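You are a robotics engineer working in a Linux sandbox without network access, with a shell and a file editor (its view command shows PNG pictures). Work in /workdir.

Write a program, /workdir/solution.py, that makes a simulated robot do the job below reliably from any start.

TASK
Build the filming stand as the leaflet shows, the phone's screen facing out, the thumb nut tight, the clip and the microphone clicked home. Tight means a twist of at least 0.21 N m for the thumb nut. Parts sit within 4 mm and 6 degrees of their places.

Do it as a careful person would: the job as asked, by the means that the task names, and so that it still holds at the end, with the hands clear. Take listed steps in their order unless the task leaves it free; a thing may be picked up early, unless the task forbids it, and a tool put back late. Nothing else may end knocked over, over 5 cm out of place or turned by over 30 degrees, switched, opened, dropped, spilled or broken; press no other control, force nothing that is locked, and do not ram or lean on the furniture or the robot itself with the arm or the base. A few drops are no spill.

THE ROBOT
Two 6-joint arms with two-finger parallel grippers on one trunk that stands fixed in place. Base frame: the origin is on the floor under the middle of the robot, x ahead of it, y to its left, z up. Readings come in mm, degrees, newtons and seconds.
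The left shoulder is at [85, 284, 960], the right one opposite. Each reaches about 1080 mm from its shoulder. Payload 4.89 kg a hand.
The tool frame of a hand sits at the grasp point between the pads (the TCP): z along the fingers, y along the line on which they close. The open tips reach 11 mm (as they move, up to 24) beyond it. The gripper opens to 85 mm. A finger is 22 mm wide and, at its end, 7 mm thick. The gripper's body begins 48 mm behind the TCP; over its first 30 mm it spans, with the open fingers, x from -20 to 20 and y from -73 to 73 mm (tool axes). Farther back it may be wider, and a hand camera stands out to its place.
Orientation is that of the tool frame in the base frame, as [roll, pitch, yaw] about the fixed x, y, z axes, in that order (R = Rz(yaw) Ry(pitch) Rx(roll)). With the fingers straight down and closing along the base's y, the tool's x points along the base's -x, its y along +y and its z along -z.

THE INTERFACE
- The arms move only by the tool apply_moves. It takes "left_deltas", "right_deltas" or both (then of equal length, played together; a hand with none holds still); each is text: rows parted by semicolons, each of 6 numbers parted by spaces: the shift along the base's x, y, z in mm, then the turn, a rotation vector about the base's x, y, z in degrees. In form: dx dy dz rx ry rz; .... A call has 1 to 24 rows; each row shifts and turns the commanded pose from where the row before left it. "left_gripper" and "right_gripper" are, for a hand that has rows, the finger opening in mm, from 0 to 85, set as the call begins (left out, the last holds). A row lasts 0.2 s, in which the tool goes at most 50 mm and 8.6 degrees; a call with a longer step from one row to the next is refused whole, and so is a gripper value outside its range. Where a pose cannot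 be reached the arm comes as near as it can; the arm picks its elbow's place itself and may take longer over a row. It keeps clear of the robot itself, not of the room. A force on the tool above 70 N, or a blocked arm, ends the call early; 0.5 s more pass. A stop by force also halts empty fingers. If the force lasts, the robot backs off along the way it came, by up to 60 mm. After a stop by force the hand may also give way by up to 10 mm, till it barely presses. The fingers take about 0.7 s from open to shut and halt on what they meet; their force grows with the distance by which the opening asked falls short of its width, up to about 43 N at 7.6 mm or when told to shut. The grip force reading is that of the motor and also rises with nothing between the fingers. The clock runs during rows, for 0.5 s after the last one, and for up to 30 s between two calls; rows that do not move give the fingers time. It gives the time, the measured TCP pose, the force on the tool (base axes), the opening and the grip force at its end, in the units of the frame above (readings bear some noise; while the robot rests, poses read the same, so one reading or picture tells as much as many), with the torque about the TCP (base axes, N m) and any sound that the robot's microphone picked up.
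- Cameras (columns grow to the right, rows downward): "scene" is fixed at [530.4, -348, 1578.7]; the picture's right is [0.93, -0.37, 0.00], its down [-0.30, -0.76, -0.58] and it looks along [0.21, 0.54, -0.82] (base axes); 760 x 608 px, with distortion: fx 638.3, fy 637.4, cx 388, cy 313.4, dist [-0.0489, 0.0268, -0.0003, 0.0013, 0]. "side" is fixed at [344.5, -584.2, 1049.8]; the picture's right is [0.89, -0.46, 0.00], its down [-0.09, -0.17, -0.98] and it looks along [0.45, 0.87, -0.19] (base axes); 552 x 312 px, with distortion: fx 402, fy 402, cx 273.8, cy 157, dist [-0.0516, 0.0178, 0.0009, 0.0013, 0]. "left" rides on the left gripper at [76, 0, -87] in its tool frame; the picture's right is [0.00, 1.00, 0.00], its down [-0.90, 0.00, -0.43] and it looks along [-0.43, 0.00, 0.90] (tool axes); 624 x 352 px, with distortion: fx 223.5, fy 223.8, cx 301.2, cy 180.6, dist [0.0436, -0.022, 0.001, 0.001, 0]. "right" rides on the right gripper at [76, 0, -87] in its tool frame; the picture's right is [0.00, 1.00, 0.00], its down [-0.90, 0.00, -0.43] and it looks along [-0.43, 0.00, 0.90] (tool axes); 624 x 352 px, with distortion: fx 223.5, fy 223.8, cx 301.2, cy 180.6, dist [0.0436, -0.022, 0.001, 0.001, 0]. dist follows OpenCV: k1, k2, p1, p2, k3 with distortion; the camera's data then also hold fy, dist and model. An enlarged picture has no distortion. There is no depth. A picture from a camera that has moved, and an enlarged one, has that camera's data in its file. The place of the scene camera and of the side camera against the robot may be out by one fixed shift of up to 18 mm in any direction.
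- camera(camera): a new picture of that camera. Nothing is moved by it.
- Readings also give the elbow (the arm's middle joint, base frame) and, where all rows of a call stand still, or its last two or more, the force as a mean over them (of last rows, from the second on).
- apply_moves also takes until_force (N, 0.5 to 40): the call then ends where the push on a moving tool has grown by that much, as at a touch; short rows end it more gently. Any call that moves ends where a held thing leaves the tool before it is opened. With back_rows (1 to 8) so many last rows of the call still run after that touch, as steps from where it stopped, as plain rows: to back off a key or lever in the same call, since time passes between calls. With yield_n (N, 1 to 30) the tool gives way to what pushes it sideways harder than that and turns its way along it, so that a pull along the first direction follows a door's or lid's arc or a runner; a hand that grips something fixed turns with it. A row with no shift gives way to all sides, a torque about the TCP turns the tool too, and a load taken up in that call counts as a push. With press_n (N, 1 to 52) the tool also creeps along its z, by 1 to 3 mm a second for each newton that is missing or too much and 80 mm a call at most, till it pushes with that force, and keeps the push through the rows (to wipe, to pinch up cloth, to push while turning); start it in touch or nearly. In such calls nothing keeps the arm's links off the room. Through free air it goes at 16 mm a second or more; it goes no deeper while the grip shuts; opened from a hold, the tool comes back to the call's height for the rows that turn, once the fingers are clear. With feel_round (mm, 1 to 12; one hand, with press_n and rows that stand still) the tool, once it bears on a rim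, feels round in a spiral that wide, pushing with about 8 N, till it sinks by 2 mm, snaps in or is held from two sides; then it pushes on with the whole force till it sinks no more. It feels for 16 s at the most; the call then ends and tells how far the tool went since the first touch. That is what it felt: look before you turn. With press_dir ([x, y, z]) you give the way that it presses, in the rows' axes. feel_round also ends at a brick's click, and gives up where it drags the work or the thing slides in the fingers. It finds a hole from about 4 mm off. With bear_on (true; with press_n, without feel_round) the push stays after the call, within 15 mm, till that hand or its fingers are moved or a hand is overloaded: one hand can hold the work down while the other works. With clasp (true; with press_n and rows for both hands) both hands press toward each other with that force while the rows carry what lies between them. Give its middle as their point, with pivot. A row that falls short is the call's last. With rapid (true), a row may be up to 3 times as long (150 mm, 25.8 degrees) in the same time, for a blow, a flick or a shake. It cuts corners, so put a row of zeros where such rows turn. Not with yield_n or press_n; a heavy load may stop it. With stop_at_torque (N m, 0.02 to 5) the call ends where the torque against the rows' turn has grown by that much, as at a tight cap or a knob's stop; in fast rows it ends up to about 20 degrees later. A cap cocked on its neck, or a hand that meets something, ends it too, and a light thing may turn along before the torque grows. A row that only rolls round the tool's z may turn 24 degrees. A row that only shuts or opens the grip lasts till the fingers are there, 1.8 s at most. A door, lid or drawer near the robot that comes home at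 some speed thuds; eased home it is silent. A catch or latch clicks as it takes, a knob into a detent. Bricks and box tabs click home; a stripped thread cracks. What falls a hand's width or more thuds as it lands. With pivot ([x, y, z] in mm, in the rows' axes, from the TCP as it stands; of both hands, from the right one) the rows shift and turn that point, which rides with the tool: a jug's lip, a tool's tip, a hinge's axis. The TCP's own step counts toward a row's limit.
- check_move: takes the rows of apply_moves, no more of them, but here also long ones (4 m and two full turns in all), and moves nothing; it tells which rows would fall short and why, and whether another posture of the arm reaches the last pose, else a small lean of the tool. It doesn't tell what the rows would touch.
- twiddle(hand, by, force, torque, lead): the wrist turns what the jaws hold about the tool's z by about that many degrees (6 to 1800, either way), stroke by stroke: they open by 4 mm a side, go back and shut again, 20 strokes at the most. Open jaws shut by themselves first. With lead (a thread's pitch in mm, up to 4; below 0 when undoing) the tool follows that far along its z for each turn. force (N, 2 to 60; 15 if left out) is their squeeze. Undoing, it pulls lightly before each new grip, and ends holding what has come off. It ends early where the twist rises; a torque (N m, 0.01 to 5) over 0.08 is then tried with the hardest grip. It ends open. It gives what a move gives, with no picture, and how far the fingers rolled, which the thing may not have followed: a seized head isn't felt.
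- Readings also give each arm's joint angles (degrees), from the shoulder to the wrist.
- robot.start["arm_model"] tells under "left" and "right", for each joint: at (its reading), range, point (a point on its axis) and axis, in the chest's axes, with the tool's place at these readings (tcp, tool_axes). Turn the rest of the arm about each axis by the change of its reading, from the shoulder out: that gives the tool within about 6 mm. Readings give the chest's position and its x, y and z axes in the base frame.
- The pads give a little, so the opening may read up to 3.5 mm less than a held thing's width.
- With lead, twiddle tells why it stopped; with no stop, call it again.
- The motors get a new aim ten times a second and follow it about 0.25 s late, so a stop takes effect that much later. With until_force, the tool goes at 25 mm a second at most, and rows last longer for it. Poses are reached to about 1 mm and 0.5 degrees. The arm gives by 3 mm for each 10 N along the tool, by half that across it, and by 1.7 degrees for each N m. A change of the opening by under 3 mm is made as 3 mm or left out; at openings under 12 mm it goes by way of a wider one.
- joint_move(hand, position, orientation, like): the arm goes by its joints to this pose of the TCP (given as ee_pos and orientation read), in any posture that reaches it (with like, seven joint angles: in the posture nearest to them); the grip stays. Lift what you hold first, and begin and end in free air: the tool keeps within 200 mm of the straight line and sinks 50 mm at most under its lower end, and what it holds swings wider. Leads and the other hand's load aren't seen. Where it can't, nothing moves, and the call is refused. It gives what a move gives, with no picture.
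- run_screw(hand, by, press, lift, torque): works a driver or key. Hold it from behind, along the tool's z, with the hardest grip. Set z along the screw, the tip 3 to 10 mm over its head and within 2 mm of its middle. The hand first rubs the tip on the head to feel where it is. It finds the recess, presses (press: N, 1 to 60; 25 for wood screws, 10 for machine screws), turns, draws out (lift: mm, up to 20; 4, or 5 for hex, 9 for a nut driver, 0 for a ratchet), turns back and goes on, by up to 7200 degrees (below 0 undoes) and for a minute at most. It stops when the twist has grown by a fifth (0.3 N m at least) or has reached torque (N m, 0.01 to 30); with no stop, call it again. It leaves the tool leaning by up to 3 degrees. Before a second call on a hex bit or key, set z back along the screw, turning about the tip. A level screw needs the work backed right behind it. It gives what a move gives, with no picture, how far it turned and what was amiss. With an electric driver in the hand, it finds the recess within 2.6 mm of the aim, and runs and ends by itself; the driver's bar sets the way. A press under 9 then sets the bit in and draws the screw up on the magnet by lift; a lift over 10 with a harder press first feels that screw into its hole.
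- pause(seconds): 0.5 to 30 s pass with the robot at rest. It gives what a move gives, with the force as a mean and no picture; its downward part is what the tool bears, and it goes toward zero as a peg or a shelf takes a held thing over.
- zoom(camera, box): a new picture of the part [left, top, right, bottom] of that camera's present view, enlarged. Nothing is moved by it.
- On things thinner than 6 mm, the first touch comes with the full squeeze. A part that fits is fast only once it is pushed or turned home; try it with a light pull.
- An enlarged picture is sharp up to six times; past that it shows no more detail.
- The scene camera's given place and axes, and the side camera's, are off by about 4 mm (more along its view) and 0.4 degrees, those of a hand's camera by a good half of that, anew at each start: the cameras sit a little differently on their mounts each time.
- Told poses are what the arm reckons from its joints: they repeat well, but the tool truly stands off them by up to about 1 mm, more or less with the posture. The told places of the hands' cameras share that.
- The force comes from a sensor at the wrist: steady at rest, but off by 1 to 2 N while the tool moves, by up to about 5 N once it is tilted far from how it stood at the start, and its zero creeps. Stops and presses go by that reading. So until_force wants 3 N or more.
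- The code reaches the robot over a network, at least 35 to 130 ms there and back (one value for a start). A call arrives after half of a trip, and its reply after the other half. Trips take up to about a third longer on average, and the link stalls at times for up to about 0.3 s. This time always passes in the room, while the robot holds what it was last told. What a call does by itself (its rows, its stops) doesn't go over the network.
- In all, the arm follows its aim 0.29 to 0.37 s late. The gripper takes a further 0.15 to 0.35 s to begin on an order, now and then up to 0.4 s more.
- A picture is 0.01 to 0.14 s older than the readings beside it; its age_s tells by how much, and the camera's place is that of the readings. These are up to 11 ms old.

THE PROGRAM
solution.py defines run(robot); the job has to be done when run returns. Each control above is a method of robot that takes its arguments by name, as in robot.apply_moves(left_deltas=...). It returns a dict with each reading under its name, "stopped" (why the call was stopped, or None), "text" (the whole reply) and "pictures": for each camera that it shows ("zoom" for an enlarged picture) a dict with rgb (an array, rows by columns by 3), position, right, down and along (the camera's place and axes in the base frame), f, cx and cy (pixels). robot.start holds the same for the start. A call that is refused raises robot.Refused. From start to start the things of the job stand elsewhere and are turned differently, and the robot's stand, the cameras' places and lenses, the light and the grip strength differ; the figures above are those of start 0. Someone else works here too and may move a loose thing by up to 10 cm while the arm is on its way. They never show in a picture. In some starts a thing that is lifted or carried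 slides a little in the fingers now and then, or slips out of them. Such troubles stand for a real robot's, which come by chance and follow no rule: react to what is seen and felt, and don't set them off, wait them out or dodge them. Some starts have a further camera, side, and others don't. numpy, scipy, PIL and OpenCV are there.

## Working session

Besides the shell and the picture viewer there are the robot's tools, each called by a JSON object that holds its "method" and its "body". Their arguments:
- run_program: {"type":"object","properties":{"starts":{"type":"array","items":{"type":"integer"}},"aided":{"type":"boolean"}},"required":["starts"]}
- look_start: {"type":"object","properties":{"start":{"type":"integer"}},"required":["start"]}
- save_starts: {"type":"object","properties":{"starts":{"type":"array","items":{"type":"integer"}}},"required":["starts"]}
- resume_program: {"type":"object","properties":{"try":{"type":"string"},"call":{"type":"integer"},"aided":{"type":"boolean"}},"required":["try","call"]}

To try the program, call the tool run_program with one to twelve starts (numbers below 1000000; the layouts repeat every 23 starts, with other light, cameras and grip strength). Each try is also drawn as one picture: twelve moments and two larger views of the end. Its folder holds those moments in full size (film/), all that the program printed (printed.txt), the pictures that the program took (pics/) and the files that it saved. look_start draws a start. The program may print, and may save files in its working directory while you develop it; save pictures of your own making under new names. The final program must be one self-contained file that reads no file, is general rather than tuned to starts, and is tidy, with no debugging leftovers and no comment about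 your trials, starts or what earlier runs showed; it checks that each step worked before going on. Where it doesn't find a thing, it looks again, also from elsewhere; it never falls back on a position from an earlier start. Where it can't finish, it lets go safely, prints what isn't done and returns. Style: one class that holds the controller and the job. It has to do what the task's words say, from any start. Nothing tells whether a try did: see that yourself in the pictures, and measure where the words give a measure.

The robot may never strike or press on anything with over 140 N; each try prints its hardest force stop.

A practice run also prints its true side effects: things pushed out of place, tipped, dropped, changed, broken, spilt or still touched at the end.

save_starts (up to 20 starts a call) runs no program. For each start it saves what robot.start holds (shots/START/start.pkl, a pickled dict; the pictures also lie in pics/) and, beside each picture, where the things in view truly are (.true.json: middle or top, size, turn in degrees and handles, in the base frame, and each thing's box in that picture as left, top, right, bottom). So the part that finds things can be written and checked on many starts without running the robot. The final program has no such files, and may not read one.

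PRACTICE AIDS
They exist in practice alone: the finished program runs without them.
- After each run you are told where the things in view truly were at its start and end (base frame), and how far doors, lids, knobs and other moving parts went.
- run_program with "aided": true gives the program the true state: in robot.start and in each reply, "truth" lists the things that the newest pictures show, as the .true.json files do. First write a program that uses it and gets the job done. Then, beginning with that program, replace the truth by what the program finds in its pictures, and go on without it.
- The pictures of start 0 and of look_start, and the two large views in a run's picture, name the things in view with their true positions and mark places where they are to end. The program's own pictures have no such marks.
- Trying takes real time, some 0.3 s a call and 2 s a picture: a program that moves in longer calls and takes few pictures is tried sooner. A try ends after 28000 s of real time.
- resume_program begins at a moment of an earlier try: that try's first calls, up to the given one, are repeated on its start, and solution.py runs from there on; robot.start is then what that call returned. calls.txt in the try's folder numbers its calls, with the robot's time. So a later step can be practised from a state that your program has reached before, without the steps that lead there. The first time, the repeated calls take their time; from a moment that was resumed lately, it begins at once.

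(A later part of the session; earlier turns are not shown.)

```bash
cd /workdir; cat src/d_fit.py src/e_arm.py src/g_plan.py
```

```text
# ---------------------------------------------------------------- fitting models to pictures

def make_view(source, picture, camera, centres, radii, things):
    """A picture with its camera's pose, the things known then and the depth of the robot in it."""
    rgb = picture['rgb']
    view = SimpleNamespace(
        source=source, rgb=rgb, tone=cv2.GaussianBlur(rgb.astype(np.float32), (0, 0), 0.8), camera=camera,
        f=picture['f'], centre=np.array([picture['cx'], picture['cy']]), size=np.array(rgb.shape[1::-1]),
        cover=np.full(rgb.shape[:2], 1e6, np.float32), things=things, maps={}, white=None)
    rays, angles = centres - camera[:3, 3], np.radians(np.arange(0, 360, 30))[:, None]
    across = unit(np.cross(rays, camera[:3, 1] + 0.01))[:, None]
    rims = np.cos(angles) * across + np.sin(angles) * np.cross(unit(rays)[:, None], across)
    pixels, depths = project(view, centres[:, None] + (1.05 * radii[:, None, None] + 2) * rims)
    for i in np.argsort(-depths.mean(1)):
        if np.linalg.norm(rays[i]) > radii[i] and depths[i].max() > 20:
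            cv2.fillConvexPoly(view.cover, contour(pixels[i]), float(depths[i].mean()))
    return view


def contour(pixels):
    return cv2.convexHull(pixels.clip(-3e4, 3e4).round().astype(np.int32))


def project(view, points):
    """Pixels and depths of points given in the robot's frame."""
    local = place(inverse(view.camera), points)
    depth = np.maximum(local[..., 2], 1.0)
    return view.centre + view.f * local[..., :2] / depth[..., None], depth


def picture_spots(lens, local):
    """Where points in a camera's frame lie in its plain picture, as fractions of the picture's size."""
    flat = local[..., :2] / local[..., 2:].clip(1)
    square = (flat ** 2).sum(-1, keepdims=True).clip(None, 2.5)
    pixels = flat * (1 + square * (lens['dist'][0] + square * lens['dist'][1])) * lens['f'] + (lens['cx'], lens['cy'])
    return pixels / lens['rgb'].shape[1::-1]


def sample(image, pixels):
    """Values of an image at the nearest pixels."""
    return image[(pixels[..., 1] + 0.5).clip(0, image.shape[0] - 1).astype(int),
                 (pixels[..., 0] + 0.5).clip(0, image.shape[1] - 1).astype(int)]


def unblocked(points, eye, things):
    """Which points none of the named things hides from the eye."""
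    seen = np.ones(len(points), bool)
    for name, pose in things.items():
        back = inverse(pose)
        seen[seen] = ~hidden(SHAPES[name], place(back, points[seen]), place(back, eye), -0.3)
    return seen


def without(things, *names):
    return {name: pose for name, pose in things.items() if name not in names}


def in_sight(view, points):
    """Which points lie in the picture and aren't hidden by the robot."""
    pixels, depth = project(view, points)
    return ((pixels > 3) & (pixels < view.size - 4)).all(-1) & (depth < sample(view.cover, pixels))


def edge_candidates(name, pose, view, reach):
    """The picture's edges within reach (mm) of each visible sample of a model's edges."""
    shape, eye = SHAPES[name], view.camera[:3, 3]
    index = visible(shape, place(inverse(pose), eye))
    points = place(pose, shape.point[index])
    pixels, depth = project(view, points)
    along = project(view, points + shape.tangent[index] @ pose[:3, :3].T)[0] - pixels
    keep = in_sight(view, points) & (np.linalg.norm(along, axis=1) > 0.25 * view.f / depth)
    keep[keep] = unblocked(points[keep], eye, without(view.things, name))
    if keep.sum() < 5:
        return None
    index, pixels, along, scale = index[keep], pixels[keep], unit(along[keep]), view.f / depth[keep]
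    normal = along[:, ::-1] * [1, -1]
    half = int(np.clip(reach * np.median(scale), 3, 45)) + 2
    steps = np.arange(-half, half + 1)
    profile = 0
    for aside in (-2, 0, 2):
        line = ((pixels + aside * along)[:, None] + steps[:, None] * normal[:, None]).astype(np.float32)
        profile += cv2.remap(view.tone, line[..., 0], line[..., 1], cv2.INTER_CUBIC,
                             borderMode=cv2.BORDER_REPLICATE) / 3
    slope = np.sqrt(((profile[:, 2:] - profile[:, :-2]) ** 2).mean(2)) / 2
    before, here, after = slope[:, :-2], slope[:, 1:-1], slope[:, 2:]
    contrast = here / (profile[:, 2:-2].mean(2) + 25)
    peaks = np.where((here > before) & (here >= after), contrast, 0)
    offset = steps[2:-2] + 0.5 * (before - after) / np.minimum(before - 2 * here + after, -1e-9)
    best = np.argsort(-peaks, axis=1)[:, :6]
    peaks, offset = np.take_along_axis(peaks, best, 1), np.take_along_axis(offset, best, 1)
    floor = 0.008 + 2.0 * np.percentile(contrast, 25)
    strength = peaks ** 3 / (peaks ** 3 + floor ** 3) * (peaks / peaks[:, :1].clip(1e-6)) ** 0.3
    return SimpleNamespace(view=view, points=shape.point[index], length=shape.weight[index], normal=normal,
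                           scale=scale, strength=strength,
                           found=(pixels * normal).sum(1)[:, None] + offset.clip(-half, half))


def edge_pull(match, in_camera, blur):
    """Per sample: gap to its edge (mm), its weight and the way (camera frame) that closes it."""
    view, local = match.view, place(in_camera, match.points)
    flat = local[:, :2] / local[:, 2:]
    gaps = (match.found - ((view.centre + view.f * flat) * match.normal).sum(1)[:, None])
    gaps /= match.scale[:, None]
    likely = match.strength * np.exp(-0.5 * (gaps / np.maximum(blur, 0.7 / match.scale[:, None])) ** 2)
    total = likely.sum(1)
    share = match.length / max(match.length.sum(), 40) * total / (total + 0.25)
    return SimpleNamespace(gap=(likely * gaps).sum(1) / (total + 1e-9), local=local, support=likely.max(1),
                           way=np.c_[match.normal, -(match.normal * flat).sum(1)],
                           weight=share / (0.04 ** 2 + (0.08 / match.scale) ** 2))


def guess(name, pose, spread, views, pivot=None):
    """A pose to be refined in some views.

    spread: how far it may be off, as shifts along and turns about the axes of the frame
    pivot (by default the robot's axes at the part's middle).
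    """
    pivot = shift(*place(pose, SHAPES[name].middle)) if pivot is None else pivot
    return SimpleNamespace(name=name, first=rigid(pose), pose=pose, spread=spread, views=views, pivot=rigid(pivot),
                           support=0.0, seen=0.0)


def fit(guesses, mounts=None, reach=2.5):
    """Moves the guesses till their models' edges lie on those in their views.

    mounts tells for each camera how far its pose may be off; the errors found are returned.
    Each guess gets its pose, its change, the doubt that remains, the number of edge samples
    in sight and the share of them that the pictures support.
    """
    sources = sorted({view.source for item in guesses for view in item.views})
    spreads = [item.spread for item in guesses] + [(mounts or {}).get(s, [1e-4] * 6) for s in sources]
    prior = np.concatenate(spreads, dtype=float) ** -2
    state, normal = np.zeros((len(spreads), 6)), np.diag(prior)
    errors = {source: np.eye(4) for source in sources}

    def in_camera(item, view):
        return inverse(view.camera @ errors[view.source]) @ item.pose

    for span in (reach, min(reach, 1.2)):
        matches = [(i, edge_candidates(item.name, view.camera @ in_camera(item, view), view, span + 0.5))
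                   for i, item in enumerate(guesses) for view in item.views]
        for blur in np.geomspace(span / 2, 0.2, 9):
            normal, pull, tally = np.diag(prior), -prior * state.ravel(), np.zeros((len(guesses), 2))
            for i, match in matches:
                if match is None:
                    continue
                item, view = guesses[i], match.view
                edge = edge_pull(match, in_camera(item, view), blur)
                to_pivot = inverse(item.pivot) @ view.camera @ errors[view.source]
                way = edge.way @ to_pivot[:3, :3].T
                slope = np.c_[way, np.radians(np.cross(place(to_pivot, edge.local) - state[i, :3], way)),
                              -edge.way, -np.radians(np.cross(edge.local, edge.way))]
                columns = np.r_[6 * i + np.arange(6), 6 * (len(guesses) + sources.index(view.source)) + np.arange(6)]
                normal[np.ix_(columns, columns)] += slope.T @ (slope * edge.weight[:, None])
                pull[columns] += slope.T @ (edge.weight * edge.gap)
                tally[i] += edge.support @ match.length, match.length.sum()
            state += np.linalg.solve(normal, pull).reshape(-1, 6)
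            errors = dict(zip(sources, map(from_twist, state[len(guesses):])))
            for item, change, (supported, seen) in zip(guesses, state, tally):
                item.pose = item.pivot @ from_twist(change) @ inverse(item.pivot) @ item.first
                item.change, item.support, item.seen = change, supported / max(seen, 1), seen
    for item, doubt in zip(guesses, np.sqrt(np.diag(np.linalg.inv(normal))).reshape(-1, 6)):
        item.doubt = doubt
    return errors


def stitch(tiles):
    """One picture from overlapping enlargements of the four quarters of a view."""
    f = np.mean([tile['f'] for tile in tiles])
    spans = np.array([[-tile['cx'], -tile['cy'], tile['rgb'].shape[1] - tile['cx'] - 1,
                       tile['rgb'].shape[0] - tile['cy'] - 1] for tile in tiles])
    spans *= np.array([f / tile['f'] for tile in tiles])[:, None]
    low = np.sort(spans[:, :2], axis=0)[1]
    size = tuple((np.sort(spans[:, 2:], axis=0)[-2] - low).astype(int))
    total, weights = 0, 0
    for tile, span in zip(tiles, spans):
        warp = np.c_[np.eye(2) * f / tile['f'], span[:2] - low]
        ramp = np.outer(*(np.bartlett(n) + 1e-3 for n in tile['rgb'].shape[:2])) ** 4
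        weight = cv2.warpAffine(ramp, warp, size)[..., None] + 1e-30
        total += weight * cv2.warpAffine(tile['rgb'], warp, size, flags=cv2.INTER_CUBIC,
                                         borderMode=cv2.BORDER_REPLICATE)
        weights += weight
    return dict(rgb=(total / weights).round().astype(np.uint8), f=f, cx=-low[0], cy=-low[1])


# ---------------------------------------------------------------- the arms
# The right arm is described; the left one is its mirror image.

HANDS = ('left', 'right')
OTHER = {'left': 'right', 'right': 'left'}
SIDE = {'left': np.diag([1.0, -1, 1, 1]), 'right': np.eye(4)}
ARM_FOOT = np.array([60.0, -420, 960])
JOINT_RANGE = np.array([[-150, -60, 10, -55, 22, -168], [150, 100, 157, 262, 158, 168]])
FLANGE = frame([[-1, 0, 0], [0, 0, 1], [0, 1, 0]], (0, 0, 0))
DOWN = turn('y', 180)
HAND_CAMERA = shift(76, 0, -87) @ turn('y', -25.5) @ turn('z', 90)


def link_frames(joints):
    """Frames of the right arm's upper arm, forearm, two wrist links and tool."""
    q = np.moveaxis(np.asarray(joints, float), -1, 0)
    upper = shift(*ARM_FOOT) @ turn('z', q[0]) @ turn('y', q[1])
    fore = upper @ shift(z=425) @ turn('y', q[2])
    wrist = fore @ shift(0, 134, 392) @ turn('y', -q[3])
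    neck = wrist @ shift(100) @ turn('x', -q[4]) @ FLANGE
    return upper, fore, wrist, neck, neck @ turn('z', q[5]) @ shift(z=242)


def tool_pose(hand, joints):
    return SIDE[hand] @ link_frames(joints)[-1] @ SIDE[hand]


def joints_for(hand, poses):
    """Joint angles of the elbow-up posture; NaN where a pose is out of the arm's range."""
    poses = SIDE[hand] @ poses @ SIDE[hand]
    wrist = poses[..., :3, 3] - 242 * poses[..., :3, 2] - ARM_FOOT
    radius = np.hypot(wrist[..., 0], wrist[..., 1])
    pan = np.degrees(np.arctan2(wrist[..., 1], wrist[..., 0]) - np.arcsin(134 / radius.clip(135)))
    local = turn('z', -pan) @ poses
    yaw = np.degrees(np.arccos(local[..., 1, 2].clip(-1, 1)))
    pitch = np.degrees(np.arctan2(-local[..., 0, 2], -local[..., 2, 2]))
    roll = heading(inverse(turn('y', pitch) @ turn('x', -yaw) @ FLANGE) @ local)
    out = np.sqrt((radius ** 2 - 134 ** 2).clip(0)) - 100 * np.cos(np.radians(pitch))
    up = wrist[..., 2] + 100 * np.sin(np.radians(pitch))
    bend = np.arccos(((out ** 2 + up ** 2 - 425 ** 2 - 392 ** 2) / (2 * 425 * 392)).clip(-1, 1))
    lift = np.degrees(np.arctan2(out, up) - np.arctan2(392 * np.sin(bend), 425 + 392 * np.cos(bend)))
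    joints = np.stack([pan, lift, np.degrees(bend), lift + np.degrees(bend) - pitch, yaw, roll], -1)
    valid = ((joints > JOINT_RANGE[0]) & (joints < JOINT_RANGE[1])).all(-1) & (radius > 200)
    return np.where(valid[..., None], joints, np.nan)


def beads(start, end, radius, count):
    """Rows of (x, y, z, radius): balls along a line."""
    return np.c_[np.linspace(start, end, count), np.full(count, radius)]


LINK_BALLS = (
    np.vstack([beads((0, 0, 0), (0, 160, 0), 66, 3), beads((0, 138, 70), (0, 138, 360), 52, 6),
               beads((0, 160, 425), (0, -5, 425), 66, 4)]),
    np.vstack([beads((0, 7, 70), (0, 7, 340), 46, 6), beads((0, -24, 392), (0, 70, 392), 45, 4)]),
    beads((-28, 0, 0), (50, 0, 0), 45, 3),
    beads((0, 0, -26), (0, 0, 130), 42, 7))


def tip_reach(width):
    """How far the fingertips reach beyond the tool's origin at an opening."""
    return 24.2 - 57.3 + np.sqrt(57.3 ** 2 - (width / 2 - 5.5) ** 2)


def hand_balls(width):
    """Balls that fill the fingers, their links and the camera, in the tool's frame."""
    y, tip = width / 2, tip_reach(width)
    knuckle = (55 + 7 * width / 85, -63 - 24 * width / 85)
    finger = [beads((-7.6, y + 3.5, tip - 3.5), (7.6, y + 3.5, tip - 3.5), 3.5, 4),
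              beads((-6, y + 10, tip - 10), (6, y + 10, tip - 10), 4, 3)]
    for x in (-1, 1):
        finger += [beads((7.6 * x, y + 3.5, tip - 11), (7.6 * x, y + 3.5, tip - 34), 3.5, 4),
                   beads((4 * x, y + 7.5, tip - 19), (4 * x, y + 7.5, tip - 31), 7, 2),
                   beads((6 * x, y + 15, tip - 46), (6 * x, y + 25, tip - 50), 8, 2),
                   beads((4 * x, y + 27, tip - 60), (4 * x, *knuckle), 9, 3),
                   beads((12 * x, y + 7.7, tip - 44), (12 * x, 13, -77), 7.5, 5)]
    finger = np.vstack(finger)
    return np.vstack([finger, finger * [1, -1, 1, 1], beads((0, -24, -76), (0, 24, -76), 21, 2),
                      beads((0, -10, -64), (0, 10, -64), 17, 2), beads((14, -13, -57), (14, 13, -57), 7, 3),
                      beads((-42, -7, -95), (-42, 7, -95), 20, 2),
                      [[52, 0, -110, 12], [80, 0, -96, 24]]])


def arm_balls(hand, joints, tool_balls):
    """Centres (per posture) and radii of the balls of a whole arm, the tool's coming last."""
    groups = (*LINK_BALLS, tool_balls * [1, SIDE[hand][1, 1], 1, 1])
    centres = [place(link, balls[:, :3]) for link, balls in zip(link_frames(joints), groups)]
    return np.concatenate(centres, -2) * np.diag(SIDE[hand])[:3], np.vstack(groups)[:, 3]


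# ---------------------------------------------------------------- keeping clear

def fixtures(*limits):
    return [obstacle(rounded_box(wall(*box))[None]) for box in limits]


TRUNK = fixtures(((-110, 210), (-550, 550), (0, 800)), ((-70, 130), (-80, 80), (800, 1900)))
# In the table's frame: its top, the walls behind and beside it, and room for door fittings.
ROOM = fixtures(((-700, 700), (-370, 400), (-700, 0)), ((-2000, 2000), (360, 900), (-700, 2000)),
                ((-1300, -686), (-2500, 900), (-700, 2000)), ((-1300, -620), (-2500, -480), (100, 420)))
UNSURVEYED = fixtures(((-700, 700), (-355, 400), (0, 150)), ((-700, 700), (-60, 400), (0, 280)))
LINK_MARGIN = 12.0
LINK_COUNT = sum(map(len, LINK_BALLS))


def arm_gap(hand, joints, tool_balls, things):
    """Least gap, per posture, between an arm and the things or its own upper links."""
    centres, radii = arm_balls(hand, joints, tool_balls)
    upper, outer = len(LINK_BALLS[0]) + len(LINK_BALLS[1]) - 4, np.r_[LINK_COUNT - 2, LINK_COUNT - 1, -1]
    own = (np.linalg.norm(centres[..., outer, None, :] - centres[..., None, :upper, :], axis=-1)
           - radii[outer, None] - radii[:upper]).min((-1, -2))
    return np.minimum.reduce([
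        own, clearance(centres[..., :LINK_COUNT, :], radii[:LINK_COUNT] + LINK_MARGIN, things),
        clearance(centres[..., LINK_COUNT:, :], radii[LINK_COUNT:], things)])


def arm_obstacle(hand, joints, margin=15.0):
    """An arm in one or more postures as a thing to keep clear of."""
    coarse = np.array([[0, -42, -25, 38], [0, 42, -25, 38], [0, -35, -70, 38], [0, 35, -70, 38], [75, 0, -96, 32]])
    centres, radii = arm_balls(hand, np.atleast_2d(joints), coarse)
    radii = np.tile(radii + margin, len(centres))[:, None]
    return obstacle(np.c_[centres.reshape(-1, 3), np.tile(radii, 4)]), np.eye(4)


def strain(joints):
    """Cost of postures near the ends of the arm's range."""
    slack = np.minimum((joints - JOINT_RANGE[0]) / [20, 20, 25, 20, 30, 30],
                       (JOINT_RANGE[1] - joints) / [20, 20, 6, 20, 30, 30])
    return np.nan_to_num(((1 - slack).clip(0) ** 2 + 3 * (1 - 2.5 * slack).clip(0) ** 2).sum(-1), nan=np.inf)


def subdivide(hand, postures, step=12.0):
    """Postures along straight lines in joint space, the tool moving about a step (mm) between them."""
    path = [postures[0]]
    for start, end in zip(postures, postures[1:]):
        tools = tool_pose(hand, np.linspace(start, end, 6))
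        length = np.linalg.norm(np.diff(tools[:, :3, 3], axis=0), axis=1).sum()
        path += list(np.linspace(start, end, int((length + 3 * np.abs(end - start).max()) / step) + 2)[1:])


def raised(hand, joints, tool_balls, height, inward):
    """The posture with the tool lifted till all of it is over a height, and drawn toward the arm."""
    tool = tool_pose(hand, joints)
    rise = max(0.0, height - (place(tool, tool_balls[:, :3])[:, 2] - tool_balls[:, 3]).min())
    way = unit(place(SIDE[hand], ARM_FOOT)[:2] - tool[:2, 3])
    pulls = np.arange(inward, inward + 300, 15.0)
    postures = joints_for(hand, shift(*(pulls * way[:, None]), rise) @ tool)
    postures = postures[~np.isnan(postures[:, 0])]
    return postures[0] if len(postures) else joints


def plan_path(hand, start, goal, tool_balls, things, height, margin=15.0):
    """Postures that lead from start to goal clear of the things, travelling over a height; or None."""
    ends = arm_gap(hand, np.array([start, goal]), tool_balls, things)

    def free(postures, to_goal=True, from_start=True):
        path = subdivide(hand, postures)
        steps = np.arange(len(path))
        needed = np.full(len(path), margin)
        if from_start:
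            needed = np.minimum(needed, ends[0] - 1 + 0.5 * steps)
        if to_goal:
            needed = np.minimum(needed, ends[1] - 1 + 0.5 * steps[::-1])
        return (arm_gap(hand, path, tool_balls, things) >= needed).all()

    if np.linalg.norm(np.diff(tool_pose(hand, np.array([start, goal]))[:, :3, 3], axis=0)) < 120 and free([start, goal]):
        return subdivide(hand, [start, goal])
    lifts = list(product((0, 70, 140, 230), (0, 100, 220)))
    leaving = [raised(hand, start, tool_balls, height + more, inward) for more, inward in lifts]
    coming = [raised(hand, goal, tool_balls, height + more, inward) for more, inward in lifts]
    for first, last in zip(leaving, coming):
        if free([start, first, last, goal]):
            return subdivide(hand, [start, first, last, goal])
    leaving = [via for via in leaving if free([start, via], to_goal=False)] + [start]
    coming = [via for via in coming if free([via, goal], from_start=False)] + [goal]
    chance = np.random.default_rng(0)
    for attempt in range(250):
        first, last = leaving[chance.integers(len(leaving))], coming[chance.integers(len(coming))]
        middle = first + chance.random(6) * (last - first) + chance.normal(0, attempt / 10, 6)
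        route = [start, first, middle.clip(JOINT_RANGE[0] + 1, JOINT_RANGE[1] - 1), last, goal]
        if arm_gap(hand, route[2], tool_balls, things) >= margin and free(route):
            return subdivide(hand, route)
    return None


def thin_out(poses):
    """Leaves so many of a dense list of poses that each step fits into a row; starts and ends gently."""
    steps = np.array([pose_step(start, end) for start, end in zip(poses, poses[1:])])
    rows = np.maximum(np.linalg.norm(steps[:, :3], axis=1) / 36, np.linalg.norm(steps[:, 3:], axis=1) / 7.5)
    done = np.cumsum(rows)
    rows *= 1 + np.exp(-done) + np.exp(done - done[-1])
    done = np.r_[0, np.cumsum(rows + 1e-6)]
    places = np.interp(np.linspace(0, done[-1], int(done[-1]) + 2)[1:], done, np.arange(len(done)))
    index = places.astype(int).clip(None, len(steps) - 1)
    return [apply_step(poses[i], steps[i] * (at - i)) for i, at in zip(index, places)]


def past_balls(points, eye, centres, radii):
    """Which points no ball hides from the eye."""
    outside = np.linalg.norm(centres - eye, axis=1) > radii
    centres, radii = centres[outside], radii[outside]
    rays, lengths = unit(points - eye), np.linalg.norm(points - eye, axis=1)
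    along = (rays @ (centres - eye).T).clip(0, lengths[:, None])
    return (np.linalg.norm(eye + along[..., None] * rays[:, None] - centres, axis=-1) > radii).all(1)


def viewpoints(hand, target, distances, elevations):
    """Postures in which the hand's camera looks at a point, and the camera's poses."""
    far, high, around, roll = np.array(
        list(product(distances, elevations, range(0, 360, 15), (0, 45, -45, 90, -90, 180))), float).T
    cameras = (shift(*target) @ turn('z', around) @ turn('x', -90 - high) @ shift(z=-far)
               @ turn('z', roll) @ turn('x', -8))
    joints = joints_for(hand, cameras @ inverse(HAND_CAMERA))
    valid = ~np.isnan(joints[:, 0])
    return joints[valid], cameras[valid]


def parking_postures(hand):
    """Postures with the tool hanging down beside or before the shoulder."""
    x, y, z = np.array(list(product((200, 300, 400, 500), (-150, -300, -450, -600, -750), (1050, 1170, 1290))), float).T
    joints = joints_for(hand, SIDE[hand] @ shift(x, y, z) @ DOWN @ SIDE[hand])
    return joints[~np.isnan(joints[:, 0])]
```

```bash
cd /workdir; cat src/f_find.py
```

```text
# ---------------------------------------------------------------- finding things

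TABLE_HEIGHT = 740.0
# The least share of a model's edges that a picture has to bear out.
SUPPORTED = 0.35
# Ranges of hue, saturation and brightness, the table's colour counting as white.
PALE, DARK = ((-140, 220), (0, 0.25), (0.45, 9)), ((-140, 220), (0, 0.25), (0, 0.72))
COLOURS = {
    'base': DARK, 'cradle': DARK, 'mic': DARK, 'pole': PALE, 'leaflet': PALE,
    'light': ((-140, 220), (0, 0.7), (0.2, 9)),
    'bar': ((-140, -50), (0.04, 0.25), (0.3, 9)), 'bank': ((-35, 26), (0.15, 0.8), (0.3, 9)),
    'nut': ((12, 36), (0.6, 9), (0, 9)), 'clip': ((61, 105), (0.4, 9), (0, 9)),
    'foam': ((-75, -35), (0.3, 9), (0, 9)), 'battery': ((135, 190), (0.25, 9), (0, 0.85)),
    'filter': ((38, 62), (0.55, 9), (0, 9)), 'rest': ((42, 72), (0.15, 0.85), (0, 9)),
    'phone': ((-140, 220), (0, 0.6), (0, 9))}
# Points inside each thing at which its colour is looked for; the first one leads the search.
CORES = {
    'base': [(0, 0, 9), (60, 40, 9), (-60, 40, 9), (60, -40, 9), (-60, -40, 9)],
    'bank': [(0, 0, 30), (32, 0, 30), (-32, 0, 30)], 'pole': [(0, 0, 60), (0, 0, 20), (0, 0, 105)],
    'bar': [(0, 0, 6), (50, 25, 6), (-50, 25, 6), (95, 25, 6), (-95, 25, 6)],
    'nut': [(0, 0, 9), (10, 0, 12), (-10, 0, 12), (0, 10, 12), (0, -10, 12)],
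    'cradle': [(0, 0, 15), (0, 9.5, 55), (0, 9.5, 90), (50, 0, 20), (-50, 0, 20)],
    'phone': [(0, 0, 35)], 'clip': [(0, -3, 7), (8, -8, 7), (-8, -8, 7)],
    'light': [(0, 0, 20), (0, -8, 62)], 'battery': [(0, 0, 25), (0, 0, 12), (0, 0, 45)],
    'filter': [(0, 0, 40), (22, 0, 50), (-22, 0, 50)], 'mic': [(0, 0, 35), (0, 0, 7), (0, 0, 50)],
    'foam': [(0, 0, 22), (0, 0, 36)], 'leaflet': [(0, 0, 130), (100, 0, 280), (190, 0, 280)],
    'rest': [(0, 0, 14), (45, 29, 14), (-45, 29, 14), (45, -30, 14), (-45, -30, 14)]}
# The turn about z after which a thing looks the same; 0 for round things.
PERIODS = {name: 360 for name in CORES} | {'nut': 0, 'mic': 0, 'foam': 0} | dict.fromkeys(
    ('bank', 'pole', 'battery', 'filter'), 180)


def grid(xs, ys, z=0.0):
    return np.stack(np.broadcast_arrays(xs[None, :], ys[:, None], z), -1)


def patch(middle):
    """Points on the table top round a spot."""
    return grid(np.linspace(-130, 130, 5) + middle[0], np.linspace(-130, 130, 5) + middle[1], TABLE_HEIGHT).reshape(-1, 3)


def find_table(views, cell=6.0):
    """Pose and contrast of the table top: the rectangle that is brighter than all around it."""
    axis = np.arange(-2100, 2100, cell)
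    points = grid(axis, axis, TABLE_HEIGHT)
    slopes = np.zeros((len(axis), len(axis), 2), np.float32)
    for view in views:
        light = np.log(sample(view.tone.min(2), project(view, points)[0]) + 20)
        seen = cv2.erode(in_sight(view, points).astype(np.uint8), np.ones((7, 7)))
        slope = np.stack(np.gradient(cv2.GaussianBlur(light, (0, 0), 1.5))[::-1], -1)
        slopes += seen[..., None] * slope / (np.linalg.norm(slope, axis=-1, keepdims=True) + 0.05)
    length, depth = (SHAPES['table'].corners.max(0)[:2] / cell).round().astype(int)
    middle, best = len(axis) / 2, (0.0, None)
    for angle in np.arange(-180, 0, 1.0):
        warp = cv2.getRotationMatrix2D((middle, middle), angle, 1)
        turned = cv2.warpAffine(slopes, warp, slopes.shape[:2]) @ warp[:, :2].T.astype(np.float32)
        ends = cv2.boxFilter(turned[..., 0], -1, (1, 2 * depth), normalize=False)
        sides = cv2.boxFilter(turned[..., 1], -1, (2 * length, 1), normalize=False)
        score = (np.roll(ends, length, 1) - np.roll(ends, -length, 1)
                 + np.roll(sides, depth, 0) - np.roll(sides, -depth, 0))
        row, column = np.unravel_index(score.argmax(), score.shape)
        if score.max() > best[0]:
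            best = score.max(), turn('z', angle) @ shift(axis[column], axis[row], TABLE_HEIGHT)
    return best[1], best[0] / (4 * (length + depth))


def table_white(view, table):
    """The colour of the table top in a view."""
    points = place(table, grid(np.arange(-650, 650, 20), np.arange(-340, 340, 20))).reshape(-1, 3)
    points = points[in_sight(view, points)]
    return np.median(sample(view.tone, project(view, points)[0]), axis=0) if len(points) > 200 else None


def colour_at(view, pixels):
    """Hue, saturation and brightness against the table's colour."""
    red, green, blue = np.moveaxis(sample(view.tone, pixels) / view.white + 0.08, -1, 0)
    mean, x, y = (red + green + blue) / 3, red - green, (red + green) / 2 - blue
    return np.stack([(np.degrees(np.arctan2(y, x)) + 140) % 360 - 140, np.hypot(x, y) / mean, mean - 0.08], -1)


def has_colour(name, view, pixels):
    colour, (low, high) = colour_at(view, pixels), np.transpose(COLOURS[name])
    return ((colour >= low) & (colour <= high)).all(-1)


def edge_map(view, scale, tolerance):
    """Strength of the edges of eight directions near each pixel, and the map's pixels per picture pixel.

    scale: the picture's pixels per millimetre; tolerance: how near (mm) an edge has to be.
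    """
    shrink = min(1.0, 0.7 ** np.round(np.log(scale * tolerance / 2.5) / -np.log(0.7)))
    size = 2 * int(np.clip(round(scale * shrink * tolerance), 1, 4)) + 1
    if (shrink, size) not in view.maps:
        tone = cv2.resize(view.tone, None, fx=shrink, fy=shrink, interpolation=cv2.INTER_AREA)
        dx, dy = (cv2.Sobel(tone, cv2.CV_32F, i, 1 - i) / 8 for i in (1, 0))
        contrast = np.sqrt((dx * dx + dy * dy).mean(2)) / (tone.mean(2) + 25)
        angle = np.arctan2(2 * (dx * dy).sum(2), (dx * dx - dy * dy).sum(2))
        floor = 0.012 + 2 * np.median(contrast)
        strength = contrast ** 2 / (contrast ** 2 + floor ** 2)
        strength *= (contrast / (cv2.dilate(contrast, np.ones((3, 3))) + 1e-9)) ** 2
        disc = cv2.getStructuringElement(cv2.MORPH_ELLIPSE, (size, size))
        layers = [cv2.dilate((255 * strength * np.cos(angle - np.float32(i * np.pi / 4)).clip(0) ** 2).astype(np.uint8),
                             disc) for i in range(8)]
        view.maps = dict(list(view.maps.items())[-3:])
        view.maps[shrink, size] = cv2.merge([cv2.addWeighted(layers[i], 1, layers[i - 4], -0.35, 0) for i in range(8)])
    return view.maps[shrink, size], shrink


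def edge_templates(shape, eyes, count=48):
    """For each eye (in the shape's frame): rows of (point, tangent) spread over the edges in sight."""
    rays = unit(eyes - shape.middle)
    keys = (np.round(np.degrees(np.arccos(rays[:, 2])) / 15) * 100
            + np.round(np.degrees(np.arctan2(rays[:, 1], rays[:, 0])) / 15) % 24).astype(int)
    keys, index = np.unique(keys, return_inverse=True)
    for key in set(keys) - set(shape.templates):
        ray = (turn('z', 15 * (key % 100) + 0.5) @ turn('y', 15 * (key // 100) + 0.5))[:3, 2]
        rows = visible(shape, shape.middle + 500 * ray)
        length = np.cumsum(shape.weight[rows] * np.linalg.norm(np.cross(shape.tangent[rows], ray), axis=1))
        rows = rows[np.searchsorted(length, (np.arange(count) + 0.5) / count * length[-1])]
        shape.templates[key] = np.c_[shape.point[rows], shape.tangent[rows]].astype(np.float32)
    return np.array([shape.templates[key] for key in keys])[index]


def open_depth(view, name):
    """Per pixel, the depth up to which neither the robot nor another known thing is in the way."""
    depths, (right, down, along, height) = view.cover.copy(), view.camera[2]
    for other, pose in without(view.things, name).items():
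        for solid, _ in SHAPES[other].bodies:
            corners = place(pose, solid.corners)
            pixels, depth = project(view, corners)
            low, high = (limit.clip(0, view.size).astype(int) for limit in (pixels.min(0), pixels.max(0) + 2))
            if depth.min() > 20 and (high > low).all():
                part = depths[low[1]:high[1], low[0]:high[0]]
                mask = cv2.fillConvexPoly(np.zeros(part.shape, np.uint8), contour(pixels - low), 1) > 0
                x, y = ((np.arange(low[i], high[i]) - view.centre[i]) / view.f for i in (0, 1))
                above = (corners[:, 2].max() + 3 - height) / np.minimum(right * x + down * y[:, None] + along, -0.05)
                before = max(depth.min() - 15, 0.6 * depth.max())
                np.minimum(part, np.clip(above, before, max(before, depth.max())), out=part, where=mask)
    depths[[0, -1]] = depths[:, [0, -1]] = 0
    return depths


def view_evidence(name, poses, view, depths, tolerance):
    """For each pose: how well a view bears it out (0 to 1), and how much that view counts."""
    in_camera = (inverse(view.camera) @ poses).astype(np.float32)
    rows = edge_templates(SHAPES[name], inverse(in_camera)[:, :3, 3])
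    back = in_camera[:, :3, :3].swapaxes(1, 2)
    points, tangents = rows[..., :3] @ back + in_camera[:, None, :3, 3], rows[..., 3:] @ back
    depth = np.maximum(points[..., 2], 1)
    flat = points[..., :2] / depth[..., None]
    along = tangents[..., :2] - flat * tangents[..., 2:]
    direction = (np.arctan2(along[..., 1], along[..., 0]) * (8 / np.pi) + 12.5).astype(int) % 8
    pixels = (view.centre + view.f * flat).astype(np.float32)
    seen = depth < sample(depths, pixels)
    if not seen.any():
        return np.zeros(len(poses)), np.zeros(len(poses))
    scale = view.f / np.median(depth[seen][::7])
    layers, shrink = edge_map(view, scale, tolerance)
    column, row = (((pixels[..., i] + 0.5) * shrink).clip(0, layers.shape[1 - i] - 1).astype(int) for i in (0, 1))
    edges = (layers[row, column, direction] * seen).sum(1) / (255 * seen.sum(1).clip(1))
    pixels, depth = project(view, place(poses, CORES[name]))
    shown = depth < sample(depths, pixels)
    colour = ((has_colour(name, view, pixels) & shown).sum(1) + 0.25) / (shown.sum(1) + 0.5)
    return edges * (0.3 + 0.7 * np.minimum(1.4 * colour, 1)), seen.mean(1) ** 2 * min(scale, 2.0)


def evidence(name, poses, views, tolerance=1.5, keep=None):
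    """How well the views bear out each pose of a thing, and how much of it they show.

    With keep, poses that fall behind are dropped view by view, down to that many.
    """
    total, weight, alive = np.zeros(len(poses)), np.zeros(len(poses)), np.arange(len(poses))
    for view in views:
        depths = open_depth(view, name)
        for part in np.array_split(alive, len(alive) // 4000 + 1):
            score, share = view_evidence(name, poses[part], view, depths, tolerance)
            total[part] += score * share
            weight[part] += share
        if keep and len(alive) > keep:
            outlook = (total[alive] + 0.15) / (weight[alive] + 0.3)
            alive = alive[outlook >= min(np.quantile(outlook, 0.6), 0.4)]
    scores = np.zeros(len(poses))
    scores[alive] = total[alive] / (weight[alive] + 0.15)
    return scores, weight


def resting_poses(name):
    """The ways in which a part can lie on z = 0; the way it is mounted comes first if it can stand so."""
    shape, period = SHAPES[name], PERIODS[name]
    corners = shape.corners - np.average(shape.boxes[:, :3], axis=0, weights=shape.boxes[:, 3:6].prod(1))
    downs, poses = [], []
    for down in sorted(convex(corners).planes[:, :3], key=lambda normal: normal[2]):
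        if period == 0:
            down = np.array([np.hypot(*down[:2]), 0, down[2]])
        axis = unit(np.cross(down, (0, 0, -1)) + (0, 1e-9, 0))
        pose = from_twist(np.r_[0, 0, 0, axis * np.degrees(np.arccos(np.clip(-down[2], -1, 1)))])
        around = np.arange(90, 450, 30 if period else 180)
        tipped = turn('z', around) @ turn('x', 5) @ turn('z', -around) @ pose
        stable = place(tipped, corners)[..., 2].min(1).max() < place(pose, corners)[:, 2].min()
        twins = (down, down * [-1, -1, 1]) if period == 180 else (down,)
        if stable and all(twin @ other < 0.96 for twin in twins for other in downs):
            downs.append(down)
            poses.append(shift(z=-place(pose, shape.corners)[:, 2].min()) @ pose)
    return poses


RESTING = {name: resting_poses(name) for name in CORES if name != 'leaflet'}


def table_poses(name, resting, spots, views, cell):
    """Poses of a thing at those spots (x, y) where the views show its colour and some edges."""
    core = place(resting, CORES[name][0])
    points = np.c_[spots, np.full(len(spots), TABLE_HEIGHT + core[2])]
    votes, weight = np.zeros(len(spots)), np.zeros(len(spots))
    for view in views:
        pixels, depth = project(view, points)
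        seen = depth < sample(open_depth(view, name), pixels)
        if seen.any():
            scale = view.f / np.median(depth[seen])
            nearby = pixels[:, None] + 4 * scale * np.array([(0, 0), (1, 0), (-1, 0), (0, 1), (0, -1)])
            layers, shrink = edge_map(view, scale, cell)
            busy = cv2.dilate(layers.max(2), np.ones((int(24 * scale * shrink) + 1,) * 2)) > 110
            votes += seen * has_colour(name, view, nearby).any(1) * (0.5 + 0.5 * sample(busy, pixels * shrink))
            weight += seen
    share = votes / (weight + 0.3)
    best = np.argsort(-share)[:4000]
    best = best[share[best] > 0.55]
    upright = lean(resting) < 1 or lean(resting) > 179
    period = PERIODS[name] if upright else 360
    radius = np.linalg.norm(place(resting, SHAPES[name].corners)[:, :2] - core[:2], axis=1).max()
    yaws = np.arange(0, max(period, 1), min(np.degrees(1.4 * cell / radius), 15))
    return (shift(*points[best].T[:, :, None]) @ turn('z', yaws) @ shift(*-core) @ resting).reshape(-1, 4, 4)


LEVEL = np.array([4, 4, 0.1, 0.05, 0.05, 6])
TIPPED = np.array([4, 4, 1, 1.5, 1.5, 6])
PROPPED = np.array([4, 4, 4, 5, 5, 6])
SLOTTED = np.array([3, 3, 0.2, 2, 2, 1.5])
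SLOT_PARTS = ('phone', 'filter')
# How things are laid out, if not simply upright on the table.
AS_LAID_OUT = {'leaflet': [shift(z=3) @ turn('x', -29.5)], 'mic': RESTING['mic'][:2], 'phone': [], 'filter': []}


def play(name, pose):
    """How far a loose thing may be off a pose found for it."""
    if name in SLOT_PARTS and lean(pose) < 20:
        return SLOTTED
    return TIPPED if lean(pose) > 1 else LEVEL


def front_runners(name, poses, views, cell, count):
    """Those of some rough poses that the views bear out best, no two of them alike."""
    corners = SHAPES[name].corners
    scores = evidence(name, poses, views, 0.8 * cell, keep=1000)[0]
    order = np.argsort(-scores)[:50 * count]
    order = order[scores[order] >= 0.75 * scores.max()]
    marks = place(poses[order], corners[spread_out(corners, 6)])
    chosen, free = [], np.ones(len(order), bool)
    while free.any() and len(chosen) < count:
        chosen.append(free.argmax())
        free &= np.linalg.norm(marks - marks[chosen[-1]], axis=-1).max(1) > 2.2 * cell
    return poses[order[chosen]]


def best_pose(name, poses, views, spread, cell, mounts=None, pivot=None):
    """The pose near one of some rough ones that the views bear out best, and its score."""
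    if not len(poses):
        return None, 0.0
    found = [guess(name, pose, spread, views, pivot) for pose in front_runners(name, poses, views, cell, 6)]
    for item in found:
        fit([item], mounts, reach=cell)
    poses = np.array([item.pose for item in found])
    scores, shown = evidence(name, poses, views, 0.5 * cell)
    scores += np.array([item.support for item in found]) * shown / (shown + 0.2)
    return poses[scores.argmax()], scores.max() / 2


def propped_pose(name, poses, views, mounts=None):
    """Like best_pose, for a thing that may lean on others: it is shaken into place in ever smaller steps."""
    shape, chance = SHAPES[name], np.random.default_rng(0)
    middle, corners = shift(*shape.middle), shape.corners[spread_out(shape.corners, 24)]
    angles = np.degrees(1 / np.hypot(np.roll(shape.half, 1), np.roll(shape.half, 2)))
    for step in (7, 6, 5, 4, 3, 2.5, 2) if len(poses) else ():
        best = front_runners(name, poses, views, step / 2 + 2, 16)
        shakes = from_twist(step * chance.normal(0, 1, (4000 // len(best), 6)) * np.r_[0.6, 0.6, 0.6, angles])
        poses = np.vstack([best, (best[:, None] @ middle @ shakes @ inverse(middle)).reshape(-1, 4, 4)])
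        poses = shift(z=(TABLE_HEIGHT - place(poses, corners)[..., 2].min(1)).clip(0)) @ poses
    return best_pose(name, poses, views, PROPPED, 3.0, mounts)


def likeliest(name, expected, others, spread, views, pivot, mounts):
    """A guess at an expected pose, unless the views plainly speak for one near some others."""
    kept, rival = (guess(name, pose, spread, views, pivot)
                   for pose in (expected, best_pose(name, others, views, spread, 3.0, mounts, pivot)[0]))
    for item in kept, rival:
        fit([item], mounts, reach=3)
    return guess(name, rival.pose if rival.support > kept.support + 0.06 else expected, spread, views, pivot)


def refuted(item):
    """Whether the views show enough of a guess's place to tell that the thing isn't there."""
    return item.seen > 40 and item.support < SUPPORTED


def slot_poses(rest):
    """Poses of a flat thing that stands in either slot of the rest."""
    along, across, facing, tipped = np.array(
        list(product(range(-45, 46, 3), (-20, 20), (0, 180), (-3, 0, 3))), float).T
    return rest @ shift(along, across, 6) @ turn('x', tipped) @ turn('z', facing)


def screen_votes(pose, view):
    """From 1, where a view plainly shows the phone's screen to be in front, to -1 for its blue back."""
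    eye = view.camera[:3, 3]
    facing = -unit(place(inverse(pose), eye) - SHAPES['phone'].middle)[1]
    spots = grid(np.linspace(-66, 66, 12), np.linspace(30, 63, 5), -3.7 * np.sign(facing))
    points = place(pose, spots.reshape(-1, 3)[:, [0, 2, 1]])
    seen = in_sight(view, points) & unblocked(points, eye, without(view.things, 'phone'))
    if abs(facing) < 0.35 or seen.mean() < 0.3:
        return 0.0
    red, _, blue = (sample(view.tone, project(view, points[seen])[0]) / view.white).T
    return facing * seen.mean() * np.clip(1 - np.percentile(blue - red, 80) / 0.03, -1, 1)


def camera_shift(view, names):
    """The sideways shift of a view's camera that lays some known things onto their images."""
    steps = np.arange(-27.0, 28, 1.5)
    shifts = shift(*grid(steps, steps).reshape(-1, 3).T)
    total = 0
    for name in names:
        poses = view.camera @ inverse(shifts) @ inverse(view.camera) @ view.things[name]
        total += evidence(name, poses, [view], 2.5)[0] * np.linalg.norm(SHAPES[name].half) ** 0.5
    return shifts[np.argmax(total)]


def find_clutter(views, table, cell=10.0):
    """Boxes (table frame) around whatever else stands on the table: what all views show as not bare."""
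    heights = np.arange(8, 150, 12.0)
    local = np.stack([grid(np.arange(-650, 651, cell), np.arange(-340, 341, cell), z) for z in heights])
    points = place(table, local.reshape(-1, 3))
    taken, bare = np.zeros(len(points)), np.zeros(len(points))
    for view in views:
        pixels, depth = project(view, points)
        eye = place(inverse(table), view.camera[:3, 3])
        behind = eye + (local - eye) * eye[2] / (eye[2] - local[..., 2:])
        on_table = (np.abs(behind[..., :2]) < SHAPES['table'].half[:2] - 15).all(-1).ravel()
        seen = on_table & (sample(open_depth(view, None), pixels) > depth + 300)
        _, saturation, brightness = colour_at(view, pixels).T
        plain = (saturation < 0.17) & (brightness > 0.5)
        taken += seen & ~plain
        bare += seen & plain
    filled = ((taken >= 2) & (bare <= 0.2 * taken)).reshape(local.shape[:3])
    tops = (filled * (heights[:, None, None] + 12)).max(0) * filled[:4].any(0)
    count, labels = cv2.connectedComponents((tops > 0).astype(np.uint8))
    clutter = []
    for label in range(1, count):
        middles, half = local[0][labels == label], tops[labels == label] / 2
        if filled[:, labels == label].sum() >= 25:
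            sizes = np.full((len(half), 2), cell)
            clutter.append(obstacle(np.c_[middles[:, :2], half, sizes, half, sizes[:, 0]]))
    return clutter
```

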